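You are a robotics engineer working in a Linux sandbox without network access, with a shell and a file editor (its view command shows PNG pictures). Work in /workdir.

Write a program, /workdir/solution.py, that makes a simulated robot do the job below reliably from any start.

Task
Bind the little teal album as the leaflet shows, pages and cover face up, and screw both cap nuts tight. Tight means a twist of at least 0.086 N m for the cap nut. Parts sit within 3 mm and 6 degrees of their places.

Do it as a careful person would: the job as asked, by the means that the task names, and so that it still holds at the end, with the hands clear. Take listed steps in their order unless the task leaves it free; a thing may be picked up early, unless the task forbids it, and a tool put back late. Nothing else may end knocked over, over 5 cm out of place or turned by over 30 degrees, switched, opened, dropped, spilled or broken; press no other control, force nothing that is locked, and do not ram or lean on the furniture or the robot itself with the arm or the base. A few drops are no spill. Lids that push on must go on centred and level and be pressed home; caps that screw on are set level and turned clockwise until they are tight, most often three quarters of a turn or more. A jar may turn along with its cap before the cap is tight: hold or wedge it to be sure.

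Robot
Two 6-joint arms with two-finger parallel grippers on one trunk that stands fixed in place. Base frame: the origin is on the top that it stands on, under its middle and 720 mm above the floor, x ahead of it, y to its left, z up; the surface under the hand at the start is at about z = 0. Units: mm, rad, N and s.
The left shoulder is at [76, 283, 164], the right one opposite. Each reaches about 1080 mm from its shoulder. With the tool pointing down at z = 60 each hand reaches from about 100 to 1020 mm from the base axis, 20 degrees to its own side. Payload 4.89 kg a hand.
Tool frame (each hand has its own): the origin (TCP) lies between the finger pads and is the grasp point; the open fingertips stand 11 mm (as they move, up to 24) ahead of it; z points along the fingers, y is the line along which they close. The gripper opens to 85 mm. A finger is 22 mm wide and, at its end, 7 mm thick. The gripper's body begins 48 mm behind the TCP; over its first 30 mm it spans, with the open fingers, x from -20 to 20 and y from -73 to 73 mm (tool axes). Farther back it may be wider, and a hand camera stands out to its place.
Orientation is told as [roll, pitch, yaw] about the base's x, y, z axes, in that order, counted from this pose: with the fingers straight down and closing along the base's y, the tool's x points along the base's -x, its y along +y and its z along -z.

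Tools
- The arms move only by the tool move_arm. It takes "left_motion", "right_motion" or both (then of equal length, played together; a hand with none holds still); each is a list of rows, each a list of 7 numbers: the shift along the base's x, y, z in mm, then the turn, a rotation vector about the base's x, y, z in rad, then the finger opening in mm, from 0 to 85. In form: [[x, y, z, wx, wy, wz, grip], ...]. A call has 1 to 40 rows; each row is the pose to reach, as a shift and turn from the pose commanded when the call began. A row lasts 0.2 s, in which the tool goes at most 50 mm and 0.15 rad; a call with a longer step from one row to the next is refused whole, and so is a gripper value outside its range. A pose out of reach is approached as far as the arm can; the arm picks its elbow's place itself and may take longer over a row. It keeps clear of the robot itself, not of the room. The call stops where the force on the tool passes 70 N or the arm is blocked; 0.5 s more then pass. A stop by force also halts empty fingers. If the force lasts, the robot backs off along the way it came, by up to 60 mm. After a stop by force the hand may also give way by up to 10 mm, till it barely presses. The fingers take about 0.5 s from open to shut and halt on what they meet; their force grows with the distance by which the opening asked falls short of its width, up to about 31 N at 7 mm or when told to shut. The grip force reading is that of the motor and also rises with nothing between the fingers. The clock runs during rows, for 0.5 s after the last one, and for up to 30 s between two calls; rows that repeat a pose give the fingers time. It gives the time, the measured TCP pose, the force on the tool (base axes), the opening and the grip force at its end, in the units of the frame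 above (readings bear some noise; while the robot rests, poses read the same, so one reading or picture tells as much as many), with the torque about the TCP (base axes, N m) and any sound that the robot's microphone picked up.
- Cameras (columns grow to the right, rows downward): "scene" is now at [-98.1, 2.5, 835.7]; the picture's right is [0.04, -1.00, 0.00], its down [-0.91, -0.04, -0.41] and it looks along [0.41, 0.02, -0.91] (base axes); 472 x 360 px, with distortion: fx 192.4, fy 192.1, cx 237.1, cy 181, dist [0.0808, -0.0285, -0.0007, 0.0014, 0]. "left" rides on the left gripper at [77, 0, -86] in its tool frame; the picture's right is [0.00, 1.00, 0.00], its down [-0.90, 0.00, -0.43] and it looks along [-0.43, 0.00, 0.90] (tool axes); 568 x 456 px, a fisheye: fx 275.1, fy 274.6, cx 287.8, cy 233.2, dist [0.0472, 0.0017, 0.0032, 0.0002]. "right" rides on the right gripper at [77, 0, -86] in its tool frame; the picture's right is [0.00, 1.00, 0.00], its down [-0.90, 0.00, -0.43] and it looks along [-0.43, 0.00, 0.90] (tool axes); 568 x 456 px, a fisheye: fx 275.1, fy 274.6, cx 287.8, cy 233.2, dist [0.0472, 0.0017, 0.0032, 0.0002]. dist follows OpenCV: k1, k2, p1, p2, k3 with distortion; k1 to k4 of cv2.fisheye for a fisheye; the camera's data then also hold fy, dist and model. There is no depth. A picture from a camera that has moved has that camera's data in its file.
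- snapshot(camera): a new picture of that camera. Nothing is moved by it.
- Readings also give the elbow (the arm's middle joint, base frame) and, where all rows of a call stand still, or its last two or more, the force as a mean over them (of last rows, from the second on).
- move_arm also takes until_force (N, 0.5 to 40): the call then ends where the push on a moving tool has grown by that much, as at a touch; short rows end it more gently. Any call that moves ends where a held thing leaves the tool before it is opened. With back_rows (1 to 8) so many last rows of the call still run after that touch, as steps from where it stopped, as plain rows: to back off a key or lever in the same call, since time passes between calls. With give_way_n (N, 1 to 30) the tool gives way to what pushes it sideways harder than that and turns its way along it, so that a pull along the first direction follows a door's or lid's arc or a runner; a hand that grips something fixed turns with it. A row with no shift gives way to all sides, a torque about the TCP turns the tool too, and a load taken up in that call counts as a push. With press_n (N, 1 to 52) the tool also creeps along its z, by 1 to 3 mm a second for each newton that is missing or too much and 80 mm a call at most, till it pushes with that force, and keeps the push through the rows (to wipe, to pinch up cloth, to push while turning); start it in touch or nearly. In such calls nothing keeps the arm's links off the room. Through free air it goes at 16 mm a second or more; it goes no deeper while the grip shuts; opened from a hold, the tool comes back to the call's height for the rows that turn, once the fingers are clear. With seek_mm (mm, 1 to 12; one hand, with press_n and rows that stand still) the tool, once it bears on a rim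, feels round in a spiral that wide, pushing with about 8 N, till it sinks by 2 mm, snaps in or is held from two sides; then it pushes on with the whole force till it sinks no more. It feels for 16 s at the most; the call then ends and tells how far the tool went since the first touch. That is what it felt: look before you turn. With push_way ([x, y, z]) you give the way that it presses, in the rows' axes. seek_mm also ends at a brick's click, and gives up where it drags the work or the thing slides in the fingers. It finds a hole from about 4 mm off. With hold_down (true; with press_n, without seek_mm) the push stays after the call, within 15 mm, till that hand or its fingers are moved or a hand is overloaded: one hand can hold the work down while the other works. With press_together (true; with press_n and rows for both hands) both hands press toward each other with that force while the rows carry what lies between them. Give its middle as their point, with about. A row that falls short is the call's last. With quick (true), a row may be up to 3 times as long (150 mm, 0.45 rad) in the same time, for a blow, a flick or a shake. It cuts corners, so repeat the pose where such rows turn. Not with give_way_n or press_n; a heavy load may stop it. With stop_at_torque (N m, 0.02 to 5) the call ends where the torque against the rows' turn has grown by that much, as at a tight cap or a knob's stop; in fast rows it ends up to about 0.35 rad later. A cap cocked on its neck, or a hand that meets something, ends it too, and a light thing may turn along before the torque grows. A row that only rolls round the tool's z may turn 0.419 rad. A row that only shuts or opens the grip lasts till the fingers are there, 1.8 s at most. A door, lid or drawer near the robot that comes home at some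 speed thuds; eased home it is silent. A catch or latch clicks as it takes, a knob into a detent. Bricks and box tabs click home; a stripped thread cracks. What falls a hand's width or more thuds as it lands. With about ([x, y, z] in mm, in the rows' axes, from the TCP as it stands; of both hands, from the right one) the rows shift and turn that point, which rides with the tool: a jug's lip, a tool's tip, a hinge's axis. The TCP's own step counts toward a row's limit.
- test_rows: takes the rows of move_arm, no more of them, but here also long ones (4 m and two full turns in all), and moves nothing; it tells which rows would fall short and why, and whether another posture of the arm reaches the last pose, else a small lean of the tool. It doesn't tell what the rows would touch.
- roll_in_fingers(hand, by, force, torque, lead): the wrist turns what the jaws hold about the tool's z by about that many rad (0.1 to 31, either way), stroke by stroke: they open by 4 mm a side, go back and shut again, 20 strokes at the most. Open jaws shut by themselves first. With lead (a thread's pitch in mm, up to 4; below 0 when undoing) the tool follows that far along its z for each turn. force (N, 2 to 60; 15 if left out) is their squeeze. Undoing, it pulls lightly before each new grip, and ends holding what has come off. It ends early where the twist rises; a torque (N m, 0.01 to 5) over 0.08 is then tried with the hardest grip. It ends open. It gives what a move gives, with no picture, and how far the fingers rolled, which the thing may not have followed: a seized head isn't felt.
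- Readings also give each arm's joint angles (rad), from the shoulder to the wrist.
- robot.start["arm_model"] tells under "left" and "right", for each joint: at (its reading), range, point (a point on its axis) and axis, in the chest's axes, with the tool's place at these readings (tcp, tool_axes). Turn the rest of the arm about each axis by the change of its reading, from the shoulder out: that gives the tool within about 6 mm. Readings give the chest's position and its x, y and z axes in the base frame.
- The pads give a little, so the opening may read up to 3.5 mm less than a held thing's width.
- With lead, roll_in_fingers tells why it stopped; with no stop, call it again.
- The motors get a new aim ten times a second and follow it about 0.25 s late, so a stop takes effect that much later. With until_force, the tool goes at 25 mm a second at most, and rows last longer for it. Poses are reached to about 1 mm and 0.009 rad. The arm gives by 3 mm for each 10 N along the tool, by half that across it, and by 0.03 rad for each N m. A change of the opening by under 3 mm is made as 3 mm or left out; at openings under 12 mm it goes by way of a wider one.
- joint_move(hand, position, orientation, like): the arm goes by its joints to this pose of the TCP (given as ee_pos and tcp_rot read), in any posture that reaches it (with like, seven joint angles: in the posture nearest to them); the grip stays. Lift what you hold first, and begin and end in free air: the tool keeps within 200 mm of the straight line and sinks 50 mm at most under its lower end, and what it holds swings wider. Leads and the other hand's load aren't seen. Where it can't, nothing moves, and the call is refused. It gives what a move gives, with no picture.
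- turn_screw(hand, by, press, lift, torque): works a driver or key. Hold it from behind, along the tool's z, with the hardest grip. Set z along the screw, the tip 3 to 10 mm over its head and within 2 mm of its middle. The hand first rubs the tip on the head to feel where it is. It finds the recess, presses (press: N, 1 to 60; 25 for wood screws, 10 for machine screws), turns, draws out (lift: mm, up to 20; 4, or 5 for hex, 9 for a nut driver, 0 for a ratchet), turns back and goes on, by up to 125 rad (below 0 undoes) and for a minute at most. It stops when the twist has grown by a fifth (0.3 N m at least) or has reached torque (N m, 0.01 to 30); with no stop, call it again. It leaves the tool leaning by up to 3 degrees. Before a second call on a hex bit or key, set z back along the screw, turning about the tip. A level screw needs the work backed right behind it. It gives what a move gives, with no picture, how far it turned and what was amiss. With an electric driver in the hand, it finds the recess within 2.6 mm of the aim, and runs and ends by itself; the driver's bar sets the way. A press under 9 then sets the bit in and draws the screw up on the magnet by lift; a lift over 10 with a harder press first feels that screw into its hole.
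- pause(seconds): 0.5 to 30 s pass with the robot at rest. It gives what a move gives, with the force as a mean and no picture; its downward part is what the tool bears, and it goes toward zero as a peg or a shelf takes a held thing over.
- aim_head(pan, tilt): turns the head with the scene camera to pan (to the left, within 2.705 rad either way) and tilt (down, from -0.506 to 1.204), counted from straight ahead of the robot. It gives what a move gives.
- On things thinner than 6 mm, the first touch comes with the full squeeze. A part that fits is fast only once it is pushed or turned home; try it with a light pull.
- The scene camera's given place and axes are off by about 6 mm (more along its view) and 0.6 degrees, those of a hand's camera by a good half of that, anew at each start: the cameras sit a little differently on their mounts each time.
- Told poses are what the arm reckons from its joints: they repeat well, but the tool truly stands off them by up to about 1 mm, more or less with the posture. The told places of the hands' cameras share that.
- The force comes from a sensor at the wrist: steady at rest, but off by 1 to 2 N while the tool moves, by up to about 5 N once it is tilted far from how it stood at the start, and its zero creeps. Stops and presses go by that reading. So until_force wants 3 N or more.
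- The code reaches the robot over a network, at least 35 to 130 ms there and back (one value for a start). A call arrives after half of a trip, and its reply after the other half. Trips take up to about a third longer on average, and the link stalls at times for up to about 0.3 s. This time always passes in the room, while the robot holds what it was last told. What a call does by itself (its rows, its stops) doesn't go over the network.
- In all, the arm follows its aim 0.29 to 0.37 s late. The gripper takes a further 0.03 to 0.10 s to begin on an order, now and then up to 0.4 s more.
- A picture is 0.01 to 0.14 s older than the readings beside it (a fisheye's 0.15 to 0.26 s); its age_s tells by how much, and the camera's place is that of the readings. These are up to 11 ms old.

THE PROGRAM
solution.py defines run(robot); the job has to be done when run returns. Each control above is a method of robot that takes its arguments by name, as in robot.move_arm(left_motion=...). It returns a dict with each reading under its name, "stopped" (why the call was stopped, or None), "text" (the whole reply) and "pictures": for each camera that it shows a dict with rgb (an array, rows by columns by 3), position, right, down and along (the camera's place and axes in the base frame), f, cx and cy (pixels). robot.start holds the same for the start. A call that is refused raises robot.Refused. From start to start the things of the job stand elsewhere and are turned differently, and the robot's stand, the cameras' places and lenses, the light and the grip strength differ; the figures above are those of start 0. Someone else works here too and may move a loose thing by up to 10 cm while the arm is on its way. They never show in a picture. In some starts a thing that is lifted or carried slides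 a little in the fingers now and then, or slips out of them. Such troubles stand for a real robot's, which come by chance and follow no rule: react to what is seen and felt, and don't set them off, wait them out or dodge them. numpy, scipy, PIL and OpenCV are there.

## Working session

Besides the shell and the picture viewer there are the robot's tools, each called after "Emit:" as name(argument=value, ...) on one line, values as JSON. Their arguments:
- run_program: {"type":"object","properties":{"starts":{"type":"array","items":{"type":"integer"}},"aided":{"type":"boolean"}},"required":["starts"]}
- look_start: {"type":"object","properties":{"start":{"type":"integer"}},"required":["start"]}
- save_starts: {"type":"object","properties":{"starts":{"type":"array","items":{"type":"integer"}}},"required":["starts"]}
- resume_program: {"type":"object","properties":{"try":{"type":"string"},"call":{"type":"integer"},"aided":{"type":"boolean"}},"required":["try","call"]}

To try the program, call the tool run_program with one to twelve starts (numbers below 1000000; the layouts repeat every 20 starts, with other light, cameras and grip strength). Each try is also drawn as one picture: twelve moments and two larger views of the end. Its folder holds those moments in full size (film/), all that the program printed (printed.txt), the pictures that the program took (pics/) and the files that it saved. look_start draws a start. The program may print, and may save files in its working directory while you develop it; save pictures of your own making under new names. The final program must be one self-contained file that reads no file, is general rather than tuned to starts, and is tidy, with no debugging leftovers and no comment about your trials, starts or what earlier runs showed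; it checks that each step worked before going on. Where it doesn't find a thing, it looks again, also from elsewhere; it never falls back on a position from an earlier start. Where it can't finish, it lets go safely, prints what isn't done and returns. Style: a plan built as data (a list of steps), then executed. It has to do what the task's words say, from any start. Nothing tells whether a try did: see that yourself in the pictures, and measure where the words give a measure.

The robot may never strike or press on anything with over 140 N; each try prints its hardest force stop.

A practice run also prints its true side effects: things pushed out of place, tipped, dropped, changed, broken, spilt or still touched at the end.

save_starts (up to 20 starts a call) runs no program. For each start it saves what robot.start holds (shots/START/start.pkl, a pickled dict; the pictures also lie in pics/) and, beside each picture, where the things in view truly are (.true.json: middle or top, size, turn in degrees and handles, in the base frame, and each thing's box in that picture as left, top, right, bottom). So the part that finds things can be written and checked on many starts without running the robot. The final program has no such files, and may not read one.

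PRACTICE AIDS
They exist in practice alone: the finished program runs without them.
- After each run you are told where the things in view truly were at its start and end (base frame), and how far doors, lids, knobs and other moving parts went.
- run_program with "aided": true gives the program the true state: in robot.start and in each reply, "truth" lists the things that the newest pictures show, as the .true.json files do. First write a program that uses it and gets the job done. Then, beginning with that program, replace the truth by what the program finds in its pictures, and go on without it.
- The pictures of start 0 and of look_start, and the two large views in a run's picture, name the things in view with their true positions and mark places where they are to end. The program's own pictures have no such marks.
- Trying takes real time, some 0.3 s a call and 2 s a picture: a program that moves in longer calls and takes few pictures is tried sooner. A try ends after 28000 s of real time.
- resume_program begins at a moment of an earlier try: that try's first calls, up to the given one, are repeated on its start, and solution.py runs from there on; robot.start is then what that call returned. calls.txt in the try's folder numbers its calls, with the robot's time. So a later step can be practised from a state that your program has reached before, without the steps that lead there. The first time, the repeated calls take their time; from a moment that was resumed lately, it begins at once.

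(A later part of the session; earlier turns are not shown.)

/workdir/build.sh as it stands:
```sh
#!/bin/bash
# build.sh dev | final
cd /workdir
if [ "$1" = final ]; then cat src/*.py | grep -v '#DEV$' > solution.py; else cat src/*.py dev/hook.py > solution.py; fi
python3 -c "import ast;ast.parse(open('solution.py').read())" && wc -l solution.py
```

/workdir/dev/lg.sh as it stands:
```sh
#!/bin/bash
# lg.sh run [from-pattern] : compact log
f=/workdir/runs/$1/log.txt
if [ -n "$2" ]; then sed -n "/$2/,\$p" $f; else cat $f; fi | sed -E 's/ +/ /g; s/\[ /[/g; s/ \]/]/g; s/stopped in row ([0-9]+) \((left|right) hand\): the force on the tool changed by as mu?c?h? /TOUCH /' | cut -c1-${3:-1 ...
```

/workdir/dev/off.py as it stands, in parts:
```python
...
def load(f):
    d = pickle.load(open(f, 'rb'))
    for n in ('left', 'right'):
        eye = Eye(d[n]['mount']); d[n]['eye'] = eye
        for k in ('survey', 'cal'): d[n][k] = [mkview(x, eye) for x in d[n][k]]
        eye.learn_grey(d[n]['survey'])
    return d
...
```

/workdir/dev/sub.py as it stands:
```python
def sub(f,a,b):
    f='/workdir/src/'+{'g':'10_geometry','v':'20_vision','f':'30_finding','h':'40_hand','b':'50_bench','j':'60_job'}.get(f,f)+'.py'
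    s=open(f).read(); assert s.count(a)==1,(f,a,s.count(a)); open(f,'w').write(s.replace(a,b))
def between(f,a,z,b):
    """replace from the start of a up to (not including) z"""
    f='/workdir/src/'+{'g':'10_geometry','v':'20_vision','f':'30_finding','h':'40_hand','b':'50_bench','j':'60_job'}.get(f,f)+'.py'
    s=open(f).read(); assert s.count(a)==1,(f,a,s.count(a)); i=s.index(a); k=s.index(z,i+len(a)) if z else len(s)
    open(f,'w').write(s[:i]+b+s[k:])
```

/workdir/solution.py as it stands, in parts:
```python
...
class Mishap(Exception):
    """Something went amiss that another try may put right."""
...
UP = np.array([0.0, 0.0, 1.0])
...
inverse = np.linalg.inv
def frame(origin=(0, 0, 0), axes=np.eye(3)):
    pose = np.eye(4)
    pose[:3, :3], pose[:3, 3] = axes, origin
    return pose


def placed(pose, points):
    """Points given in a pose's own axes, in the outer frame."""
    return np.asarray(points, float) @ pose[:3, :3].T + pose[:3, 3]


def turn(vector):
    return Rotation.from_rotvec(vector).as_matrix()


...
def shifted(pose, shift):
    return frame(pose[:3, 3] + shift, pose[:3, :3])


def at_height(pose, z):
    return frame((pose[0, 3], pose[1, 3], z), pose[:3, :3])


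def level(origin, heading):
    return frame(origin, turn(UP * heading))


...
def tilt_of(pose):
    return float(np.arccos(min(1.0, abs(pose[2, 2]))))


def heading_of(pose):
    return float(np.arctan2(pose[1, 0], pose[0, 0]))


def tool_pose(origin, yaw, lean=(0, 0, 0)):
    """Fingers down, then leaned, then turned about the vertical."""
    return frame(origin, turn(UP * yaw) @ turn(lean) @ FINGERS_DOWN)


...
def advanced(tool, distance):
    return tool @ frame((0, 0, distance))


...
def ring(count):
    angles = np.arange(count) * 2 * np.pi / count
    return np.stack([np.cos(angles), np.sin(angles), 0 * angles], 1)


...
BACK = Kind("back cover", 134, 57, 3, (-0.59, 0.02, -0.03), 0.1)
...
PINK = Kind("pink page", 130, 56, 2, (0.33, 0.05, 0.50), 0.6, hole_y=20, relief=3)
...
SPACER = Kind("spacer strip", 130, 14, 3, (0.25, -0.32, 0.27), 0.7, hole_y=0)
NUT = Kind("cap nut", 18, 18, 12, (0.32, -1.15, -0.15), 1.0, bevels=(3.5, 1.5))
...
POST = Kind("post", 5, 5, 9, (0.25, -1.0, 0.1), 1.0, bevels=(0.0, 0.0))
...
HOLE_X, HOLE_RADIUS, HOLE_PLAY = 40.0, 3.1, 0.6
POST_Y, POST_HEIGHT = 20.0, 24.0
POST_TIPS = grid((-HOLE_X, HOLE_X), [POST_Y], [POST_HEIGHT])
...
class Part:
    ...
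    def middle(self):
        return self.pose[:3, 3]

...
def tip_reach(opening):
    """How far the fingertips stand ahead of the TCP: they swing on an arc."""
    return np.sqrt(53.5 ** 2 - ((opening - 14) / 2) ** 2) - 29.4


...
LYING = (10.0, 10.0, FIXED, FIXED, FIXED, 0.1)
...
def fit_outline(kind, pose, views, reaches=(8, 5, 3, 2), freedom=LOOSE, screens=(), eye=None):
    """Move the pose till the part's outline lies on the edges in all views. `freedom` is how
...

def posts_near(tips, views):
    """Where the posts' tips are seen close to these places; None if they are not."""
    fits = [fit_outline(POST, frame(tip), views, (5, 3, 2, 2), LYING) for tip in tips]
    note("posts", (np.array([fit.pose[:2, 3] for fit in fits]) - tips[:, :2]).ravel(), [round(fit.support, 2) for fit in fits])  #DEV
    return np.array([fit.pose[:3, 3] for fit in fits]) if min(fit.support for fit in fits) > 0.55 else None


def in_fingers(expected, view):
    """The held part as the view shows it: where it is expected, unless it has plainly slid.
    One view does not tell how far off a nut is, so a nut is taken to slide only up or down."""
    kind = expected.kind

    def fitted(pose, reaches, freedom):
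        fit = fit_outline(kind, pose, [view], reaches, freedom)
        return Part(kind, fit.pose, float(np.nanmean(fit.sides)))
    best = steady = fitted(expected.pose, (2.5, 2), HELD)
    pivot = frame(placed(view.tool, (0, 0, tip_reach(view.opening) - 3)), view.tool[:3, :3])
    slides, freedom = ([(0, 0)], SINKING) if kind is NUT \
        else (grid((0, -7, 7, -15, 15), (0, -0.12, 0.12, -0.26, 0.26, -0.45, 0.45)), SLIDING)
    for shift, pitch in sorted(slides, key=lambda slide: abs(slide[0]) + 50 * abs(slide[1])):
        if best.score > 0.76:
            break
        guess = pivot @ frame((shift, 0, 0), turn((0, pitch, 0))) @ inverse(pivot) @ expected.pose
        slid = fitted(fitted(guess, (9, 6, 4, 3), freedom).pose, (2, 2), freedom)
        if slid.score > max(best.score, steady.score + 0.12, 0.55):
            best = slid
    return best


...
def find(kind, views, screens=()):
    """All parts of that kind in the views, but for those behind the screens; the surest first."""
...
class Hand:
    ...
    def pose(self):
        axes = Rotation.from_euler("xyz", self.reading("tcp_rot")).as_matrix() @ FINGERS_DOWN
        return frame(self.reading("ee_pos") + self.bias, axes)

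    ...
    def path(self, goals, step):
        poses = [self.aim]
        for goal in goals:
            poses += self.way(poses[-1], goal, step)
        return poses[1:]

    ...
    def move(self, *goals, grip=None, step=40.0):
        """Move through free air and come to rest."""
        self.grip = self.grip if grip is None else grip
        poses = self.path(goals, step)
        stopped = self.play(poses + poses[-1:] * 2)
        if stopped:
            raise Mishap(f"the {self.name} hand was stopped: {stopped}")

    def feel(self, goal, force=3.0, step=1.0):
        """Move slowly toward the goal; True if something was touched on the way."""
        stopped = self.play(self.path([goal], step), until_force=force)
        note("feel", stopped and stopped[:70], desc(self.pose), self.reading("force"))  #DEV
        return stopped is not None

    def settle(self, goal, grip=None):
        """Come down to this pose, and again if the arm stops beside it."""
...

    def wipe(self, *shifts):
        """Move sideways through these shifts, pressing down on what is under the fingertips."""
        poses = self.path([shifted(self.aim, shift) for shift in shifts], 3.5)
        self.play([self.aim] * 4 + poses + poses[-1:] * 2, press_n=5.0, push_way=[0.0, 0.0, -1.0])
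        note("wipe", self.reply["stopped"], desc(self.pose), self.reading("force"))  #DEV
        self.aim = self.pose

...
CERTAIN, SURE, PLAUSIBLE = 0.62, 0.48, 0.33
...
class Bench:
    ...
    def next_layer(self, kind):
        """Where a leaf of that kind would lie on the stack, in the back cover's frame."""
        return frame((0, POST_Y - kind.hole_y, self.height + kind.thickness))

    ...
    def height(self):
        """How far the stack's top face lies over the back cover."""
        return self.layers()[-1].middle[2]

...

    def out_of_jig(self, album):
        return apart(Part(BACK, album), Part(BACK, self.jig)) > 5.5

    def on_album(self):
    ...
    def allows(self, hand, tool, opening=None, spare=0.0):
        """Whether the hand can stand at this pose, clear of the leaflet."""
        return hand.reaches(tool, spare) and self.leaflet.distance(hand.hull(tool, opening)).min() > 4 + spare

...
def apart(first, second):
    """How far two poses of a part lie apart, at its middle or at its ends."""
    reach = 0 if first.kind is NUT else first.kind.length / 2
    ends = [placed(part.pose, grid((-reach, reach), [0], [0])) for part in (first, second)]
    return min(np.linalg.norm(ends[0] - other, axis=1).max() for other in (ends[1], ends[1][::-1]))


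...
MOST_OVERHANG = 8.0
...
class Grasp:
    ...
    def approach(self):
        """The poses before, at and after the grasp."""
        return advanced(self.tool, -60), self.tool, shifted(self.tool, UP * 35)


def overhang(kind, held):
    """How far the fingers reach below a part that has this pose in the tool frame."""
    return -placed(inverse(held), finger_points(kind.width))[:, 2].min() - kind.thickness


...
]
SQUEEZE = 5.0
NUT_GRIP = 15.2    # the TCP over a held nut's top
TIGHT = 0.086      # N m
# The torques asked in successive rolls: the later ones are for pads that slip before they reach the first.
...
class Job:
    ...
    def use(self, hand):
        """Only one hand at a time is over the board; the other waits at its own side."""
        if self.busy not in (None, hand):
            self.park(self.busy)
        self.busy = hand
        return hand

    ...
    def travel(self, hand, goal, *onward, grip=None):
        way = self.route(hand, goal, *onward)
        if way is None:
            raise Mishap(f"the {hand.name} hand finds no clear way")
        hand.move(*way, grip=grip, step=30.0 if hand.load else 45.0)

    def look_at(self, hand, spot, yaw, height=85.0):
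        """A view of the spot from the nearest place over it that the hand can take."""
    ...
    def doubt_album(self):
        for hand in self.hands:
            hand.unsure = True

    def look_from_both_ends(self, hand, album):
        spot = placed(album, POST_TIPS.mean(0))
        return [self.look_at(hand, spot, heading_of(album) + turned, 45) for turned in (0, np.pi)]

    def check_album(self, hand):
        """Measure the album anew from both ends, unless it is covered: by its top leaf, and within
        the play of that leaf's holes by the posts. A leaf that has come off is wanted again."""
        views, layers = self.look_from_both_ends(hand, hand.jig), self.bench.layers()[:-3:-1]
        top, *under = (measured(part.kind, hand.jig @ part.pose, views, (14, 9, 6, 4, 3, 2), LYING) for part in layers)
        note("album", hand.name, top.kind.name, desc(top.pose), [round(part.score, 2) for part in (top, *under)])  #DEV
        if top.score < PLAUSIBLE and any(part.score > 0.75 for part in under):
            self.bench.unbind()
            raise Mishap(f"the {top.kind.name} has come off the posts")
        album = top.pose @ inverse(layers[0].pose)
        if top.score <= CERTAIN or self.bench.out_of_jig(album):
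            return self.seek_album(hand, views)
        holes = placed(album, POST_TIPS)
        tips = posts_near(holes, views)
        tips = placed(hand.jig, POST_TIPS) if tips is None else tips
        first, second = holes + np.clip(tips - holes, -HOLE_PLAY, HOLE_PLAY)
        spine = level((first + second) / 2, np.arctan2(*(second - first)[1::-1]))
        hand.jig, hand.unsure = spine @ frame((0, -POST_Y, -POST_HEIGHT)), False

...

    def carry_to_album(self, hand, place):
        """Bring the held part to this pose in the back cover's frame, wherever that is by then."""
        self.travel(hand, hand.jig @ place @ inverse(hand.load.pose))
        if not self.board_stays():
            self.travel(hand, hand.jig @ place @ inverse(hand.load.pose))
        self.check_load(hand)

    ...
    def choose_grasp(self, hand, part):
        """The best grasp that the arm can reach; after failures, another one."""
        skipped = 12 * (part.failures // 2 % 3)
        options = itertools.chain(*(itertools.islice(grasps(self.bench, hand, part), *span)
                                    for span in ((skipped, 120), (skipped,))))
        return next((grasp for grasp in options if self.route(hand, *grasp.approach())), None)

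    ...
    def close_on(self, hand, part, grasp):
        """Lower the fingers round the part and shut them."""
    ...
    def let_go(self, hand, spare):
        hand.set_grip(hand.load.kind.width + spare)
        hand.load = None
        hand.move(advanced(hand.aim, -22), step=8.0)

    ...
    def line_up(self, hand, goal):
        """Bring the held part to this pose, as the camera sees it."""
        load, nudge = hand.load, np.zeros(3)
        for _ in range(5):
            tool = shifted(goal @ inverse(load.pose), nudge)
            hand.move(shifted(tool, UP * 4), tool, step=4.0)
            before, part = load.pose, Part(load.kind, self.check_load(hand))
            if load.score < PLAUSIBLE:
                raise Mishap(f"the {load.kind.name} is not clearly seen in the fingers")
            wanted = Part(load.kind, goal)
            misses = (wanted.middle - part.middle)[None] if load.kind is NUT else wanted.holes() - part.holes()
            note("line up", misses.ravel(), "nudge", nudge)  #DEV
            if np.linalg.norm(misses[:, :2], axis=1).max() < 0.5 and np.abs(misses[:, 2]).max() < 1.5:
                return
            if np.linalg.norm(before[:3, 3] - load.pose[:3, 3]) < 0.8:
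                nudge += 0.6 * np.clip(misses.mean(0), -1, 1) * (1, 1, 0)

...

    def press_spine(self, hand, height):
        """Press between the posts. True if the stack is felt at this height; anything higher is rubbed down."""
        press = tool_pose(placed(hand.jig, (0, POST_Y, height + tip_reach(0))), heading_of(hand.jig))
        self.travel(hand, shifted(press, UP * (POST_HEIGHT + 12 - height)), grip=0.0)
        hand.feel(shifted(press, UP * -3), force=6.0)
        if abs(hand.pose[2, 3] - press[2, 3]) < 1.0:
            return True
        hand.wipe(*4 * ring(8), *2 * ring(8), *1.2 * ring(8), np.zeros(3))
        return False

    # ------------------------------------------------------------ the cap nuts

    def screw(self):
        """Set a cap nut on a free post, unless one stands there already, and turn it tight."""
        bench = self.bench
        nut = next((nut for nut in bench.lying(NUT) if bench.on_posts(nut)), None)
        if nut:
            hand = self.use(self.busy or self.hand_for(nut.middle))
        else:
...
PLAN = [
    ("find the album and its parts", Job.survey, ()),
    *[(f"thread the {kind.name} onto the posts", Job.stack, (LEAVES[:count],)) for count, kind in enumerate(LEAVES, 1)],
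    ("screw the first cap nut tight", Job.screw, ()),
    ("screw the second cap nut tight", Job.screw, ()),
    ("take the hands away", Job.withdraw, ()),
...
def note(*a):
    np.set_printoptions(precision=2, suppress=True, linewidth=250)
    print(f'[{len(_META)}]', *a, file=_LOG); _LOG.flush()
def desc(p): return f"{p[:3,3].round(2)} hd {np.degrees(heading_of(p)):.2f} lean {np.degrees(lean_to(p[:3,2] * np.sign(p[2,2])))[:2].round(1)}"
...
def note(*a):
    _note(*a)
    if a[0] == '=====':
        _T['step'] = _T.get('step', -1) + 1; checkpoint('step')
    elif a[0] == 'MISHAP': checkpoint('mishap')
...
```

```bash
cd /workdir; dev/lg.sh 054_start5 | grep -B7 -m2 'passed its limit' | cut -c1-200; echo ==7; dev/lg.sh 054_start7 | grep -B4 -A2 -m1 -E 'passed its limit|feel stopped in row [0-9]+ \((left|right) hand\): the force on the tool passed' | cut -c1-200; echo ==1; dev/lg.sh 054_start1 | grep -E 'STRAY|album|posts \[|MISHAP' | grep -v 'front cover' | sed -n 1,12p | cut -c1-170; echo ==0;  dev/lg.sh 054_start0 | grep -E 'STRAY|album grasp|MISHAP' | sed -n 5,22p | cut -c1-170; echo ==5;  dev/lg.sh 054_start5 | grep -E 'STRAY|album grasp|album (l|r)' | sed -n 1,8p | cut -c1-170;  echo ==6;  dev/lg.sh 054_start6 | grep -E 'STRAY|album grasp|album (l|r)' | sed -n 1,14p | cut -c1-170
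```

```text
[237] in hand [5.07 0.08 -29.48] hd -178.24 lean [-1.4 -77.4] 0.6 was [4.75 0.08 -29.69] hd -177.73 lean [-1.4 -77.2] opening 13.9
[237] line up [-0. -0.29 -0.04 0.09 -0.29 0.1] nudge [0. 0. 0.]
[237] feel TOUCH [321.22 -37.88 47.6] hd -87.52 lean [-77.3 0.9] [1.9, -1.7, -1.6]
[238] in hand [3.32 -0.06 -31.16] hd -179.37 lean [-0.6 -85.6] 0.59 was [5.07 0.08 -29.48] hd -178.24 lean [-1.4 -77.4] opening 13.9
[238] lowered [320.97 -67.47 37.54] hd -90.60 lean [8.2 0.2] holes [-37.81 21.18 34.16 41.37 20.47 22.72]
[239] in hand [3.75 0. -30.87] hd 179.33 lean [-0.6 -85.8] 0.56 was [3.32 -0.06 -31.16] hd -179.37 lean [-0.6 -85.6] opening 13.9
[239] line up [-0.43 -0.61 -4.64 -0.32 -0.66 -1.8] nudge [0. 0. 0.]
[239] MISHAP the right hand was stopped: stopped in row 1 (right hand): the force on the tool passed its limit at 70 N (the readings are from after the stop); the commanded pose is now the m
--
[271] line up [-0.58 -0.9 -3.36 -0.09 -0.95 -0.56] nudge [0. 0. 0.]
[272] in hand [1.36 0.07 -31.37] hd 178.24 lean [-1.3 -75.2] 0.57 was [2.58 0.12 -26.83] hd -179.76 lean [-1.6 -65.2] opening 13.9
[272] line up [0.02 5.57 -6.07 1.03 4.32 7.96] nudge [0. 0. 0.]
[273] in hand [5.38 0.02 -31.79] hd 179.16 lean [-2.6 -85.5] 0.6 was [1.36 0.07 -31.37] hd 178.24 lean [-1.3 -75.2] opening 13.9
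[273] line up [0.22 0.2 -3.08 -0.11 -1.08 11.17] nudge [0. 0. 0.]
[274] in hand [5.4 0.01 -31.82] hd 179.33 lean [-2.5 -85.6] 0.61 was [5.38 0.02 -31.79] hd 179.16 lean [-2.6 -85.5] opening 13.9
[274] line up [0.14 0.27 -3.13 0.38 0.19 0.37] nudge [0. 0. 0.]
[274] MISHAP the right hand was stopped: stopped in row 4 (right hand): the force on the tool passed its limit at 70 N (the readings are from after the stop); the commanded pose is now the m
==7
==1
[0] ===== find the album and its parts
[33] STRAY unbound spacer strip [2.97 -11.29 3.] hd -13.31 lean [0. 0.]
[33] album grasp [299.61 -65.29 8.7] hd -90.18 lean [-0. 0.] [299.62 -62.02 27.49] hd -90.18 lean [-9.2 0.] 65.0 1.34
[36] MISHAP the spacer strip did not stay on the posts
[39] album right yellow page [295.31 -67.78 10.7] hd -96.02 lean [-0. 0.] [0.05, 0.0]
[39] posts [-2.2 0.43 -0.72 -0.99] [0.39, 0.0]
[40] album? yellow page [289.13 -68.69 11.7] hd -103.77 lean [-0.3 -0.7] 0.68 [3.43 -10.47 3.]
[42] posts [-0.18 0.71 0.16 -0.35] [0.56, 0.58]
[42] MISHAP there is no room to grasp the album
[45] album right yellow page [295.26 -67.97 10.7] hd -95.60 lean [-0. 0.] [0.04, 0.0]
[45] posts [-2.14 0.51 1.84 -1.32] [0.36, 0.04]
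[46] album? yellow page [289.1 -68.8 11.61] hd -103.74 lean [-0.3 -0.6] 0.68 [3.54 -10.5 2.91]
==0
[59] STRAY bound yellow page [9.31 -7.42 3.] hd 1.06 lean [0. 0.]
[59] album grasp [250.37 -14.06 9.2] hd -89.95 lean [0. 0.] [250.37 -17.22 27.29] hd 90.05 lean [9.2 0.] 65.0 0.74
[97] MISHAP the spacer strip does not go over the posts
[127] MISHAP the left hand was stopped: fell short
[130] MISHAP the left hand was stopped: stopped in row 6 (left hand): the held thing left the tool; the commanded pose is now the measured one
[157] STRAY unbound spacer strip [-0.59 10.18 3.] hd -8.00 lean [0. 0.]
[157] album grasp [250.14 -14.11 9.2] hd -89.97 lean [-0. -0.] [250.14 -17.27 27.29] hd 90.03 lean [9.2 0.] 65.0 0.74
[157] MISHAP the fingers met something above the back cover
[169] MISHAP the spacer strip had to be pushed clear first
[178] MISHAP the spacer strip has moved
[186] MISHAP there is no room to grasp the spacer strip
[195] MISHAP the spacer strip has moved
[204] MISHAP the spacer strip did not stay on the posts
[213] MISHAP the spacer strip had to be pushed clear first
[221] MISHAP there is no room to grasp the spacer strip
[230] MISHAP the spacer strip did not stay on the posts
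[239] MISHAP the spacer strip had to be pushed clear first
[245] MISHAP there is no room to grasp the album
==5
[25] STRAY bound yellow page [1.82 5.58 3.] hd 0.89 lean [0. 0.]
[25] album grasp [300.15 -65.66 9.1] hd -90.08 lean [-0. -0.] [300.15 -62.49 27.29] hd -90.08 lean [-9.2 0.] 65.0 0.84
[27] album right yellow page [305.91 -67.15 11.1] hd -88.65 lean [-0. 0.] [0.67, 0.0]
[60] album left yellow page [306.34 -65.83 11.2] hd -88.72 lean [0. -0.] [0.45, 0.0]
[98] album left yellow page [304.64 -67.38 11.2] hd -87.71 lean [0. 0.] [0.48, 0.0]
[128] album right yellow page [305.78 -67.99 11.1] hd -87.98 lean [-0. 0.] [0.68, 0.0]
[170] album right yellow page [307.33 -66.56 11.1] hd -87.71 lean [-0. 0.] [0.61, 0.0]
[208] album right yellow page [308.52 -66.04 11.1] hd -87.11 lean [-0. 0.] [0.61, 0.0]
==6
[44] STRAY unbound spacer strip [2.13 14.06 3.] hd 0.61 lean [0. 0.]
[44] album grasp [299.73 -65.55 8.9] hd -90.06 lean [-0. 0.] [299.73 -62.45 26.59] hd -90.06 lean [-9.2 0.] 65.0 0.73
[50] album right yellow page [294.24 -68.05 10.9] hd -89.61 lean [-0. 0.] [0.06, 0.0]
[61] album right yellow page [309.81 -67.82 10.9] hd -86.16 lean [-0. 0.] [0.29, 0.0]
[72] album right yellow page [309.5 -67.81 10.9] hd -86.08 lean [-0. 0.] [0.26, 0.0]
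[77] album grasp [308.58 -67.69 12.95] hd -87.17 lean [-1. -1.4] [308.24 -67.44 27.03] hd -87.17 lean [-1. -1.4] 65.0 0.04
[83] album right yellow page [298.86 -65.96 10.9] hd -88.86 lean [-0. 0.] [0.27, 0.01]
[96] album right yellow page [299.23 -65.83 10.9] hd -89.87 lean [-0. 0.] [0.37, 0.01]
[103] album right yellow page [299.84 -65.15 10.9] hd -90.50 lean [-0. 0.] [0.04, 0.03]
[119] album left spacer strip [320.09 -63.68 13.5] hd -89.77 lean [0. 0.] [0.69, 0.34]
[142] album right spacer strip [321.2 -65.81 13.9] hd -89.31 lean [-0. 0.] [0.14, 0.08]
[148] album right spacer strip [320.78 -66.28 13.9] hd -98.22 lean [-0. 0.] [0.01, 0.05]
[153] album right spacer strip [320.57 -66.42 13.9] hd -97.67 lean [-0. 0.] [0.01, 0.02]
[177] album right spacer strip [320.11 -65.52 13.9] hd -89.67 lean [-0. 0.] [0.14, 0.09]
```

```bash
cd /workdir; cat > /tmp/e2.py <<'E'
import sys; sys.path.insert(0,'/workdir/dev')
from sub import *
between('f','''def posts_near(tips, views):''','''def in_fingers(expected, view):''','''def posts_near(tips, views):
    """Those of the posts' tips that are seen close to these places."""
    fits = [fit_outline(POST, frame(tip), views, (5, 3, 2, 2), LYING) for tip in tips]
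    note("posts", (np.array([fit.pose[:2, 3] for fit in fits]) - tips[:, :2]).ravel(), [round(fit.support, 2) for fit in fits])  #DEV
    return [fit.pose[:3, 3] for fit, tip in zip(fits, tips)
            if fit.support > 0.52 and np.linalg.norm(fit.pose[:3, 3] - tip) < 2.5]


''')
sub('b','''    def out_of_jig(self, album):
        return apart(Part(BACK, album), Part(BACK, self.jig)) > 5.5
''','''    def out_of_jig(self, tips):
        """Whether any of these posts' tips is off its place by more than the jig allows."""
        return any(np.hypot(abs(x) - HOLE_X, y - POST_Y) > 3.2
                   for x, y, _ in placed(inverse(self.jig), np.reshape(tips, (-1, 3))))
''')
between('j','''        album = top.pose @ inverse(layers[0].pose)
''','''    def carry_to_album(self, hand, place):''','''        holes = placed(top.pose @ inverse(layers[0].pose), POST_TIPS)
        tips = posts_near(holes if top.score > PLAUSIBLE else placed(hand.jig, POST_TIPS), views)
        if self.bench.out_of_jig(holes if top.score > PLAUSIBLE else tips) or top.score < CERTAIN and len(tips) < 2:
            self.seek_album(hand, views)
        if top.score > (PLAUSIBLE if len(tips) == 2 else CERTAIN):
            tips = tips if len(tips) == 2 else placed(hand.jig, POST_TIPS)
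            first, second = holes + np.clip(tips - holes, -HOLE_PLAY, HOLE_PLAY)
            spine = level((first + second) / 2, np.arctan2(*(second - first)[1::-1]))
            hand.jig, hand.unsure = spine @ frame((0, -POST_Y, -POST_HEIGHT)), False

    def seek_album(self, hand, views):
        """Put the album back if it is out of its jig: then its posts show in the holes of
        its top leaf, or of one that has fallen over them, but not at their own places."""
        bench, layers = self.bench, self.bench.layers()
        views = views + [self.look_at(hand, hand.jig[:3, 3], np.pi / 2, 150)]
        wide = [layer for layer in layers if layer.kind is not SPACER][-1]
        leaves = [(leaf, layers[-1]) for leaf in find(layers[-1].kind, views) if leaf.score > SURE]
        leaves += [(leaf, Part(leaf.kind, bench.next_layer(leaf.kind))) for leaf in bench.loose if leaf.kind is not NUT]
        for leaf, layer in leaves:
            backward = leaf.kind is SPACER and leaf.pose[:3, 0] @ hand.jig[:3, 0] < 0
            album = level(leaf.middle, heading_of(leaf.pose) + np.pi * backward) @ inverse(layer.pose)
            if not bench.out_of_jig(placed(album, POST_TIPS)) or tilt_of(leaf.pose) > 0.25 \\
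                    or np.linalg.norm((album - hand.jig)[:3, 3]) > 130 or abs((album - hand.jig)[2, 3] - 2) > 6:
                continue
            near, guide = self.look_from_both_ends(hand, album), wide if leaf.kind is SPACER else layer
            album = fit_outline(guide.kind, album @ guide.pose, near).pose @ inverse(guide.pose)
            note("album?", leaf.kind.name, desc(album), round(leaf.score, 2))  #DEV
            if bench.out_of_jig(posts_near(placed(album, POST_TIPS), near)):
                bench.loose = [part for part in bench.loose if apart(part, leaf) > 10]
                self.return_album(hand, Part(BACK, album))
                raise Mishap("the album had to be put back in its jig")

    def return_album(self, first, album):
        """Take the album by the back cover's edges, set it in the jig and rub it down."""
        for hand in sorted(self.hands, key=lambda hand: hand is not first):
            grasp = self.choose_grasp(self.use(hand), album)
            if grasp:
                break
        else:
            raise Mishap("there is no room to grasp the album")
        note("album grasp", desc(album.pose), desc(grasp.tool), grasp.opening, round(grasp.cost, 2))  #DEV
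        for each in self.hands:
            each.jig, each.unsure = at_height(self.bench.jig, each.jig[2, 3]), True
        self.travel(hand, *grasp.approach(), grip=grasp.opening)
        hand.move(advanced(grasp.tool, -28))
        self.close_on(hand, album, grasp)
        hand.move(shifted(hand.aim, UP * 30), step=6.0)
        tool = hand.jig @ inverse(hand.load.pose)
        self.travel(hand, shifted(tool, UP * 20), tool)
        hand.settle(shifted(tool, UP * 6))
        hand.feel(shifted(hand.aim, UP * -9))
        self.let_go(hand, 8.0)
        self.touch_spine(hand, self.bench.height)
        hand.rub()

''')
between('j','''    def press_spine(self, hand, height):''','''    # ------------------------------------------------------------ the cap nuts''','''    def touch_spine(self, hand, height):
        """Press between the posts. True if the stack is felt at this height."""
        press = tool_pose(placed(hand.jig, (0, POST_Y, height + tip_reach(0))), heading_of(hand.jig))
        self.travel(hand, shifted(press, UP * (POST_HEIGHT + 12 - height)), grip=0.0)
        hand.feel(shifted(press, UP * -3), force=6.0)
        return abs(hand.pose[2, 3] - press[2, 3]) < 1.0

    def press_spine(self, hand, height):
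        """The same, but anything higher is rubbed down."""
        down = self.touch_spine(hand, height)
        if not down:
            hand.rub()
        return down

''')
sub('h','''    def wipe(self, *shifts):
        """Move sideways through these shifts, pressing down on what is under the fingertips."""
''','''    def rub(self):
        """Go round in narrowing circles, pressing down on what is under the fingertips."""
        shifts = [*4 * ring(8), *2 * ring(8), *1.2 * ring(8), np.zeros(3)]
''')
sub('j','''                raise Mishap(f"the {load.kind.name} is not clearly seen in the fingers")
''','''                raise Mishap(f"the {load.kind.name} is not clearly seen in the fingers")
            if tilt_of(load.pose) > MOST_TILT + 0.05:
                raise Mishap(f"the {load.kind.name} has tipped in the fingers")
''')
sub('j','''overhang(kind, load.pose) > MOST_OVERHANG or tilt_of(load.pose) > 0.6 \\
                    or hand.opening < kind.width - 5 or abs(load.middle[0]) > 42:''','''overhang(kind, load.pose) > MOST_OVERHANG \\
                    or tilt_of(load.pose) > MOST_TILT or hand.opening < kind.width - 5 or abs(load.middle[0]) > 42:''')
sub('j','''SQUEEZE = 5.0
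''','''SQUEEZE = 5.0
MOST_TILT = 0.6    # of a leaf in the fingers, for threading it
''')
E
python3 /tmp/e2.py; grep -n "wipe" src/*.py
cat > dev/stray.py <<'E'

_home = Job.press_home
_N = {}
def _stray(self, hand, kind):
    rng = _T.setdefault('rng', np.random.default_rng(int(abs(self.robot.start['left_ee_pos'][0]) * 10 + self.robot.start['pictures']['left']['f'] * 1000)))
    step = _T['step']; _N[step] = _N.get(step, 0) + 1
    if _N[step] > 1 or kind is PINK:
        return _home(self, hand, kind)
    mode = rng.choice(['unbound', 'bound'], p=[0.6, 0.4])
    if mode != 'unbound':
        _home(self, hand, kind)
    a, r = rng.uniform(0, 6.28), rng.choice([rng.uniform(3, 8), rng.uniform(8, 28)])
    off = frame((r * np.cos(a), r * np.sin(a), 3), turn(UP * rng.uniform(-1, 1) * rng.choice([0.03, 0.2])))
    note('STRAY', mode, kind.name, desc(off))
    album = Part(BACK, hand.jig)
    grasp = self.choose_grasp(hand, album)
    self.travel(hand, *grasp.approach(), grip=grasp.opening)
    hand.move(advanced(grasp.tool, -28))
    self.close_on(hand, album, grasp)
    tool = hand.jig @ off @ inverse(hand.load.pose)
    hand.move(shifted(hand.aim, UP * 12), shifted(tool, UP * 6), step=8.0)
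    hand.feel(shifted(hand.aim, UP * -9))
    self.let_go(hand, 8.0)
    if mode == 'unbound':
        return _home(self, hand, kind)
    self.doubt_album()
Job.press_home = _stray
del PLAN[4:9]
TRIES = 5
E
./build.sh dev && cat dev/stray.py >> solution.py; python3 -m pyflakes solution.py 2>/dev/null | head
```

```text
src/40_hand.py:145:        note("wipe", self.reply["stopped"], desc(self.pose), self.reading("force"))  #DEV
2139 solution.py
```

Emit:
run_program(starts=[1,2,4,5,8,10])

```text
start 1: the program ran to its end; ended at 519 s after 302 calls; force stops 0; side effects: none; picture: runs/055_start1/film.png
truly, at the start (base frame, mm): yellow album page middle [369.0, -243.0, 15.0], turned 133.0 degrees; spacer strip middle [319.0, 64.0, 8.0], turned -39.0 degrees; pink album page middle [424.0, 289.0, 14.0], turned 167.0 degrees; spacer strip middle [216.0, -206.0, 7.0], turned -61.0 degrees; cream album page middle [359.0, 152.0, 15.0], turned 136.0 degrees; front cover middle [290.0, -395.0, 18.0], turned -88.0 degrees; cap nut middle [209.0, -158.0, 6.0], turned -73.0 degrees; cap nut middle [346.0, -441.0, 12.0], turned 152.0 degrees; quilt square middle [818.0, -382.0, 160.0], its own corners [[973.0, -210.0, 160.0], [669.0, -228.0, 163.0], [674.0, -534.0, 161.0], [977.0, -518.0, 167.0]], 100% lying open; ironing board middle [820.0, -350.0, -281.0], turned -90.0 degrees; iron heat dial middle [820.0, 45.0, 238.0], turned to 0.0 degrees (shut 0.0, open 270.0); iron middle [820.0, 60.0, 235.0], turned -90.0 degrees; album leaflet middle [570.0, -65.0, 133.0], turned -90.0 degrees
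truly, at the end (base frame, mm): yellow album page middle [311.0, -78.0, 14.0], turned -98.0 degrees; spacer strip middle [319.0, 64.0, 8.0], turned -39.0 degrees; pink album page middle [424.0, 289.0, 14.0], turned 167.0 degrees; spacer strip middle [331.0, -80.0, 15.0], turned -98.0 degrees; cream album page middle [359.0, 151.0, 15.0], turned 136.0 degrees; front cover middle [290.0, -395.0, 18.0], turned -88.0 degrees; cap nut middle [209.0, -158.0, 6.0], turned -73.0 degrees; cap nut middle [346.0, -441.0, 12.0], turned 152.0 degrees; album leaflet middle [570.0, -65.0, 133.0], turned -90.0 degrees
truly, parts that move: iron heat dial turns from 0 (shut) to 270 (open) degrees: 0 at the start, 0 to 0 on the way, 0 at the end
Setback: the yellow page did not stay on the posts
Setback: the album had to be put back in its jig
Setback: the spacer strip slipped out of the fingers
Setback: the spacer strip did not stay on the posts
Setback: there is no room to grasp the album
Setback: there is no room to grasp the album
Setback: there is no room to grasp the album
Stopped: there is no room to grasp the album. Not done: thread the spacer strip onto the posts; thread the pink page onto the posts

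start 2: the program ran to its end; ended at 593 s after 330 calls; force stops 0; side effects: none; picture: runs/055_start2/film.png
truly, at the start (base frame, mm): yellow album page middle [407.0, -160.0, 16.0], turned -93.0 degrees; spacer strip middle [311.0, 63.0, 16.0], turned -167.0 degrees; pink album page middle [362.0, 199.0, 15.0], turned -162.0 degrees; spacer strip middle [246.0, -288.0, 8.0], turned 155.0 degrees; cream album page middle [402.0, 4.0, 13.0], turned -108.0 degrees; front cover middle [290.0, -395.0, 18.0], turned -88.0 degrees; cap nut middle [241.0, -101.0, 12.0], turned 18.0 degrees; cap nut middle [236.0, 8.0, 12.0], turned -162.0 degrees; iron heat dial middle [820.0, 45.0, 238.0], turned to 0.0 degrees (shut 0.0, open 270.0); iron middle [820.0, 60.0, 235.0], turned -90.0 degrees; album leaflet middle [570.0, -65.0, 133.0], turned -90.0 degrees; quilt square middle [818.0, -382.0, 160.0], its own corners [[973.0, -210.0, 160.0], [669.0, -227.0, 163.0], [674.0, -534.0, 161.0], [977.0, -518.0, 167.0]], 100% lying open; ironing board middle [820.0, -350.0, -281.0], turned -90.0 degrees; album project board middle [340.0, -65.0, 8.0], turned -90.0 degrees; back cover middle [300.0, -65.0, 20.0], turned -90.0 degrees
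truly, at the end (base frame, mm): yellow album page middle [274.0, -71.0, 15.0], turned -97.0 degrees; spacer strip middle [294.0, -75.0, 14.0], turned 83.0 degrees; pink album page middle [362.0, 198.0, 15.0], turned -162.0 degrees; spacer strip middle [246.0, -288.0, 8.0], turned 155.0 degrees; cream album page middle [402.0, 4.0, 13.0], turned -108.0 degrees; front cover middle [290.0, -395.0, 18.0], turned -88.0 degrees; cap nut middle [233.0, -101.0, 12.0], turned 16.0 degrees; cap nut middle [236.0, 8.0, 12.0], turned -162.0 degrees; album leaflet middle [570.0, -65.0, 133.0], turned -90.0 degrees
truly, parts that move: iron heat dial turns from 0 (shut) to 270 (open) degrees: 0 at the start, 0 to 0 on the way, 0 at the end
Setback: the yellow page did not stay on the posts
Setback: the album had to be put back in its jig
Setback: the spacer strip did not stay on the posts
Setback: there is no room to grasp the album
Setback: there is no room to grasp the album
Setback: there is no room to grasp the album
Setback: there is no room to grasp the album
Stopped: there is no room to grasp the album. Not done: thread the spacer strip onto the posts; thread the pink page onto the posts

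start 4: the program ran to its end; ended at 506 s after 297 calls; force stops 0; side effects: none; picture: runs/055_start4/film.png
truly, at the start (base frame, mm): yellow album page middle [340.0, -224.0, 14.0], turned 118.0 degrees; spacer strip middle [214.0, -25.0, 6.0], turned 73.0 degrees; pink album page middle [356.0, 285.0, 15.0], turned 41.0 degrees; spacer strip middle [285.0, -262.0, 8.0], turned 107.0 degrees; cream album page middle [350.0, 115.0, 13.0], turned 71.0 degrees; front cover middle [290.0, -395.0, 18.0], turned -88.0 degrees; cap nut middle [248.0, -237.0, 12.0], turned -42.0 degrees; cap nut middle [222.0, -163.0, 12.0], turned 87.0 degrees; iron heat dial middle [820.0, 45.0, 238.0], turned to 0.0 degrees (shut 0.0, open 270.0); quilt square middle [818.0, -382.0, 160.0], its own corners [[973.0, -210.0, 160.0], [669.0, -228.0, 163.0], [674.0, -534.0, 161.0], [977.0, -518.0, 167.0]], 100% lying open; iron middle [820.0, 60.0, 235.0], turned -90.0 degrees; album leaflet middle [570.0, -65.0, 133.0], turned -90.0 degrees; ironing board middle [820.0, -350.0, -281.0], turned -90.0 degrees
truly, at the end (base frame, mm): yellow album page middle [300.0, -65.0, 12.0], turned -90.0 degrees; pink album page middle [301.0, -65.0, 17.0], turned -89.0 degrees; spacer strip middle [285.0, -262.0, 8.0], turned 107.0 degrees; cream album page middle [350.0, 115.0, 13.0], turned 71.0 degrees; front cover middle [290.0, -395.0, 18.0], turned -88.0 degrees; cap nut middle [248.0, -237.0, 12.0], turned -42.0 degrees; cap nut middle [222.0, -163.0, 12.0], turned 87.0 degrees; album leaflet middle [570.0, -65.0, 133.0], turned -90.0 degrees
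truly, parts that move: iron heat dial turns from 0 (shut) to 270 (open) degrees: 0 at the start, 0 to 0 on the way, 0 at the end
Setback: the yellow page did not stay on the posts
Setback: the album had to be put back in its jig
Setback: the album had to be put back in its jig
The album is bound.

start 5: the program ran to its end; ended at 535 s after 269 calls; force stops 0; side effects: none; picture: runs/055_start5/film.png
truly, at the start (base frame, mm): yellow album page middle [409.0, -210.0, 16.0], turned -80.0 degrees; spacer strip middle [224.0, 64.0, 8.0], turned -27.0 degrees; pink album page middle [339.0, 293.0, 15.0], turned 71.0 degrees; spacer strip middle [310.0, -310.0, 17.0], turned 66.0 degrees; cream album page middle [350.0, 133.0, 14.0], turned 58.0 degrees; front cover middle [290.0, -395.0, 18.0], turned -88.0 degrees; cap nut middle [318.0, -251.0, 12.0], turned 58.0 degrees; cap nut middle [428.0, -379.0, 12.0], turned -35.0 degrees; quilt square middle [818.0, -382.0, 160.0], its own corners [[973.0, -210.0, 160.0], [669.0, -228.0, 163.0], [674.0, -534.0, 161.0], [977.0, -518.0, 167.0]], 100% lying open; iron heat dial middle [820.0, 45.0, 238.0], turned to 0.0 degrees (shut 0.0, open 270.0); iron middle [820.0, 60.0, 235.0], turned -90.0 degrees; ironing board middle [820.0, -350.0, -281.0], turned -90.0 degrees; album leaflet middle [570.0, -65.0, 133.0], turned -90.0 degrees; album project board middle [340.0, -65.0, 8.0], turned -90.0 degrees
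truly, at the end (base frame, mm): yellow album page middle [269.0, -65.0, 14.0], turned -86.0 degrees; spacer strip middle [224.0, 64.0, 8.0], turned -27.0 degrees; pink album page middle [339.0, 293.0, 15.0], turned 71.0 degrees; spacer strip middle [305.0, -63.0, 10.0], turned 92.0 degrees; cream album page middle [350.0, 133.0, 14.0], turned 58.0 degrees; front cover middle [290.0, -396.0, 18.0], turned -89.0 degrees; cap nut middle [318.0, -251.0, 12.0], turned 58.0 degrees; cap nut middle [428.0, -379.0, 12.0], turned -35.0 degrees; album leaflet middle [570.0, -65.0, 133.0], turned -90.0 degrees
truly, parts that move: iron heat dial turns from 0 (shut) to 270 (open) degrees: 0 at the start, 0 to 0 on the way, 0 at the end
Setback: the spacer strip did not stay on the posts
Setback: the spacer strip did not stay on the posts
Setback: there is no room to grasp the spacer strip
Setback: there is no room to grasp the spacer strip
Setback: there is no room to grasp the spacer strip
Stopped: there is no room to grasp the spacer strip. Not done: thread the spacer strip onto the posts; thread the pink page onto the posts

start 8: the program ran to its end; ended at 515 s after 296 calls; force stops 0; side effects: none; picture: runs/055_start8/film.png
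truly, at the start (base frame, mm): yellow album page middle [350.0, -283.0, 16.0], turned 132.0 degrees; spacer strip middle [314.0, 141.0, 8.0], turned 95.0 degrees; pink album page middle [446.0, 335.0, 13.0], turned -31.0 degrees; spacer strip middle [318.0, -472.0, 18.0], turned 82.0 degrees; cream album page middle [395.0, 105.0, 17.0], turned -91.0 degrees; front cover middle [290.0, -395.0, 18.0], turned -88.0 degrees; cap nut middle [469.0, -310.0, 9.0], turned 80.0 degrees; cap nut middle [419.0, -378.0, 12.0], turned 61.0 degrees; quilt square middle [818.0, -382.0, 160.0], its own corners [[973.0, -210.0, 160.0], [669.0, -228.0, 163.0], [674.0, -534.0, 161.0], [977.0, -518.0, 167.0]], 100% lying open; ironing board middle [820.0, -350.0, -281.0], turned -90.0 degrees; album leaflet middle [570.0, -65.0, 133.0], turned -90.0 degrees; iron heat dial middle [820.0, 45.0, 238.0], turned to 0.0 degrees (shut 0.0, open 270.0); iron middle [820.0, 60.0, 235.0], turned -90.0 degrees; album project board middle [340.0, -65.0, 8.0], turned -90.0 degrees; back cover middle [300.0, -65.0, 20.0], turned -90.0 degrees
truly, at the end (base frame, mm): yellow album page middle [301.0, -64.0, 12.0], turned -90.0 degrees; spacer strip middle [314.0, 141.0, 8.0], turned 95.0 degrees; pink album page middle [301.0, -65.0, 17.0], turned -90.0 degrees; cream album page middle [395.0, 105.0, 17.0], turned -91.0 degrees; front cover middle [290.0, -395.0, 18.0], turned -88.0 degrees; cap nut middle [469.0, -310.0, 9.0], turned 80.0 degrees; cap nut middle [419.0, -378.0, 12.0], turned 61.0 degrees; album leaflet middle [570.0, -65.0, 133.0], turned -90.0 degrees
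truly, parts that move: iron heat dial turns from 0 (shut) to 270 (open) degrees: 0 at the start, 0 to 0 on the way, 0 at the end
Setback: the yellow page did not stay on the posts
Setback: the album had to be put back in its jig
Setback: the album had to be put back in its jig
The album is bound.

start 10: the program ran to its end; ended at 330 s after 205 calls; force stops 0; side effects: none; picture: runs/055_start10/film.png
truly, at the start (base frame, mm): yellow album page middle [340.0, -255.0, 9.0], turned 53.0 degrees; spacer strip middle [210.0, 41.0, 7.0], turned 5.0 degrees; pink album page middle [461.0, 312.0, 8.0], turned 23.0 degrees; spacer strip middle [399.0, -451.0, 17.0], turned -166.0 degrees; cream album page middle [395.0, 105.0, 17.0], turned -91.0 degrees; front cover middle [290.0, -395.0, 18.0], turned -88.0 degrees; cap nut middle [213.0, -165.0, 9.0], turned 152.0 degrees; cap nut middle [397.0, -501.0, 12.0], turned 139.0 degrees; album leaflet middle [570.0, -65.0, 133.0], turned -90.0 degrees; iron heat dial middle [820.0, 45.0, 238.0], turned to 0.0 degrees (shut 0.0, open 270.0); iron middle [820.0, 60.0, 235.0], turned -90.0 degrees; quilt square middle [818.0, -382.0, 160.0], its own corners [[973.0, -210.0, 160.0], [669.0, -227.0, 163.0], [674.0, -534.0, 161.0], [977.0, -518.0, 167.0]], 100% lying open; album project board middle [340.0, -65.0, 8.0], turned -90.0 degrees; back cover middle [300.0, -65.0, 20.0], turned -90.0 degrees; ironing board middle [820.0, -350.0, -281.0], turned -90.0 degrees
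truly, at the end (base frame, mm): yellow album page middle [385.0, -65.0, 9.0], turned -89.0 degrees; spacer strip middle [210.0, 41.0, 7.0], turned 5.0 degrees; pink album page middle [461.0, 312.0, 8.0], turned 23.0 degrees; spacer strip middle [399.0, -451.0, 17.0], turned -166.0 degrees; cream album page middle [395.0, 105.0, 17.0], turned -91.0 degrees; front cover middle [290.0, -395.0, 18.0], turned -88.0 degrees; cap nut middle [213.0, -165.0, 9.0], turned 152.0 degrees; cap nut middle [397.0, -501.0, 12.0], turned 139.0 degrees; album leaflet middle [570.0, -65.0, 133.0], turned -90.0 degrees
truly, parts that move: iron heat dial turns from 0 (shut) to 270 (open) degrees: 0 at the start, 0 to 0 on the way, 0 at the end
Setback: the fingers did not take hold of the yellow page
Setback: the fingers did not take hold of the yellow page
Setback: the yellow page did not stay on the posts
Setback: the right hand was stopped: stopped in row 7 (right hand): the held thing left the tool; the commanded pose is now the measured one
Setback: the yellow page had to be taken off the album first
Stopped: the yellow page had to be taken off the album first. Not done: thread the yellow page onto the posts; thread the spacer strip onto the posts; thread the pink page onto the posts
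```

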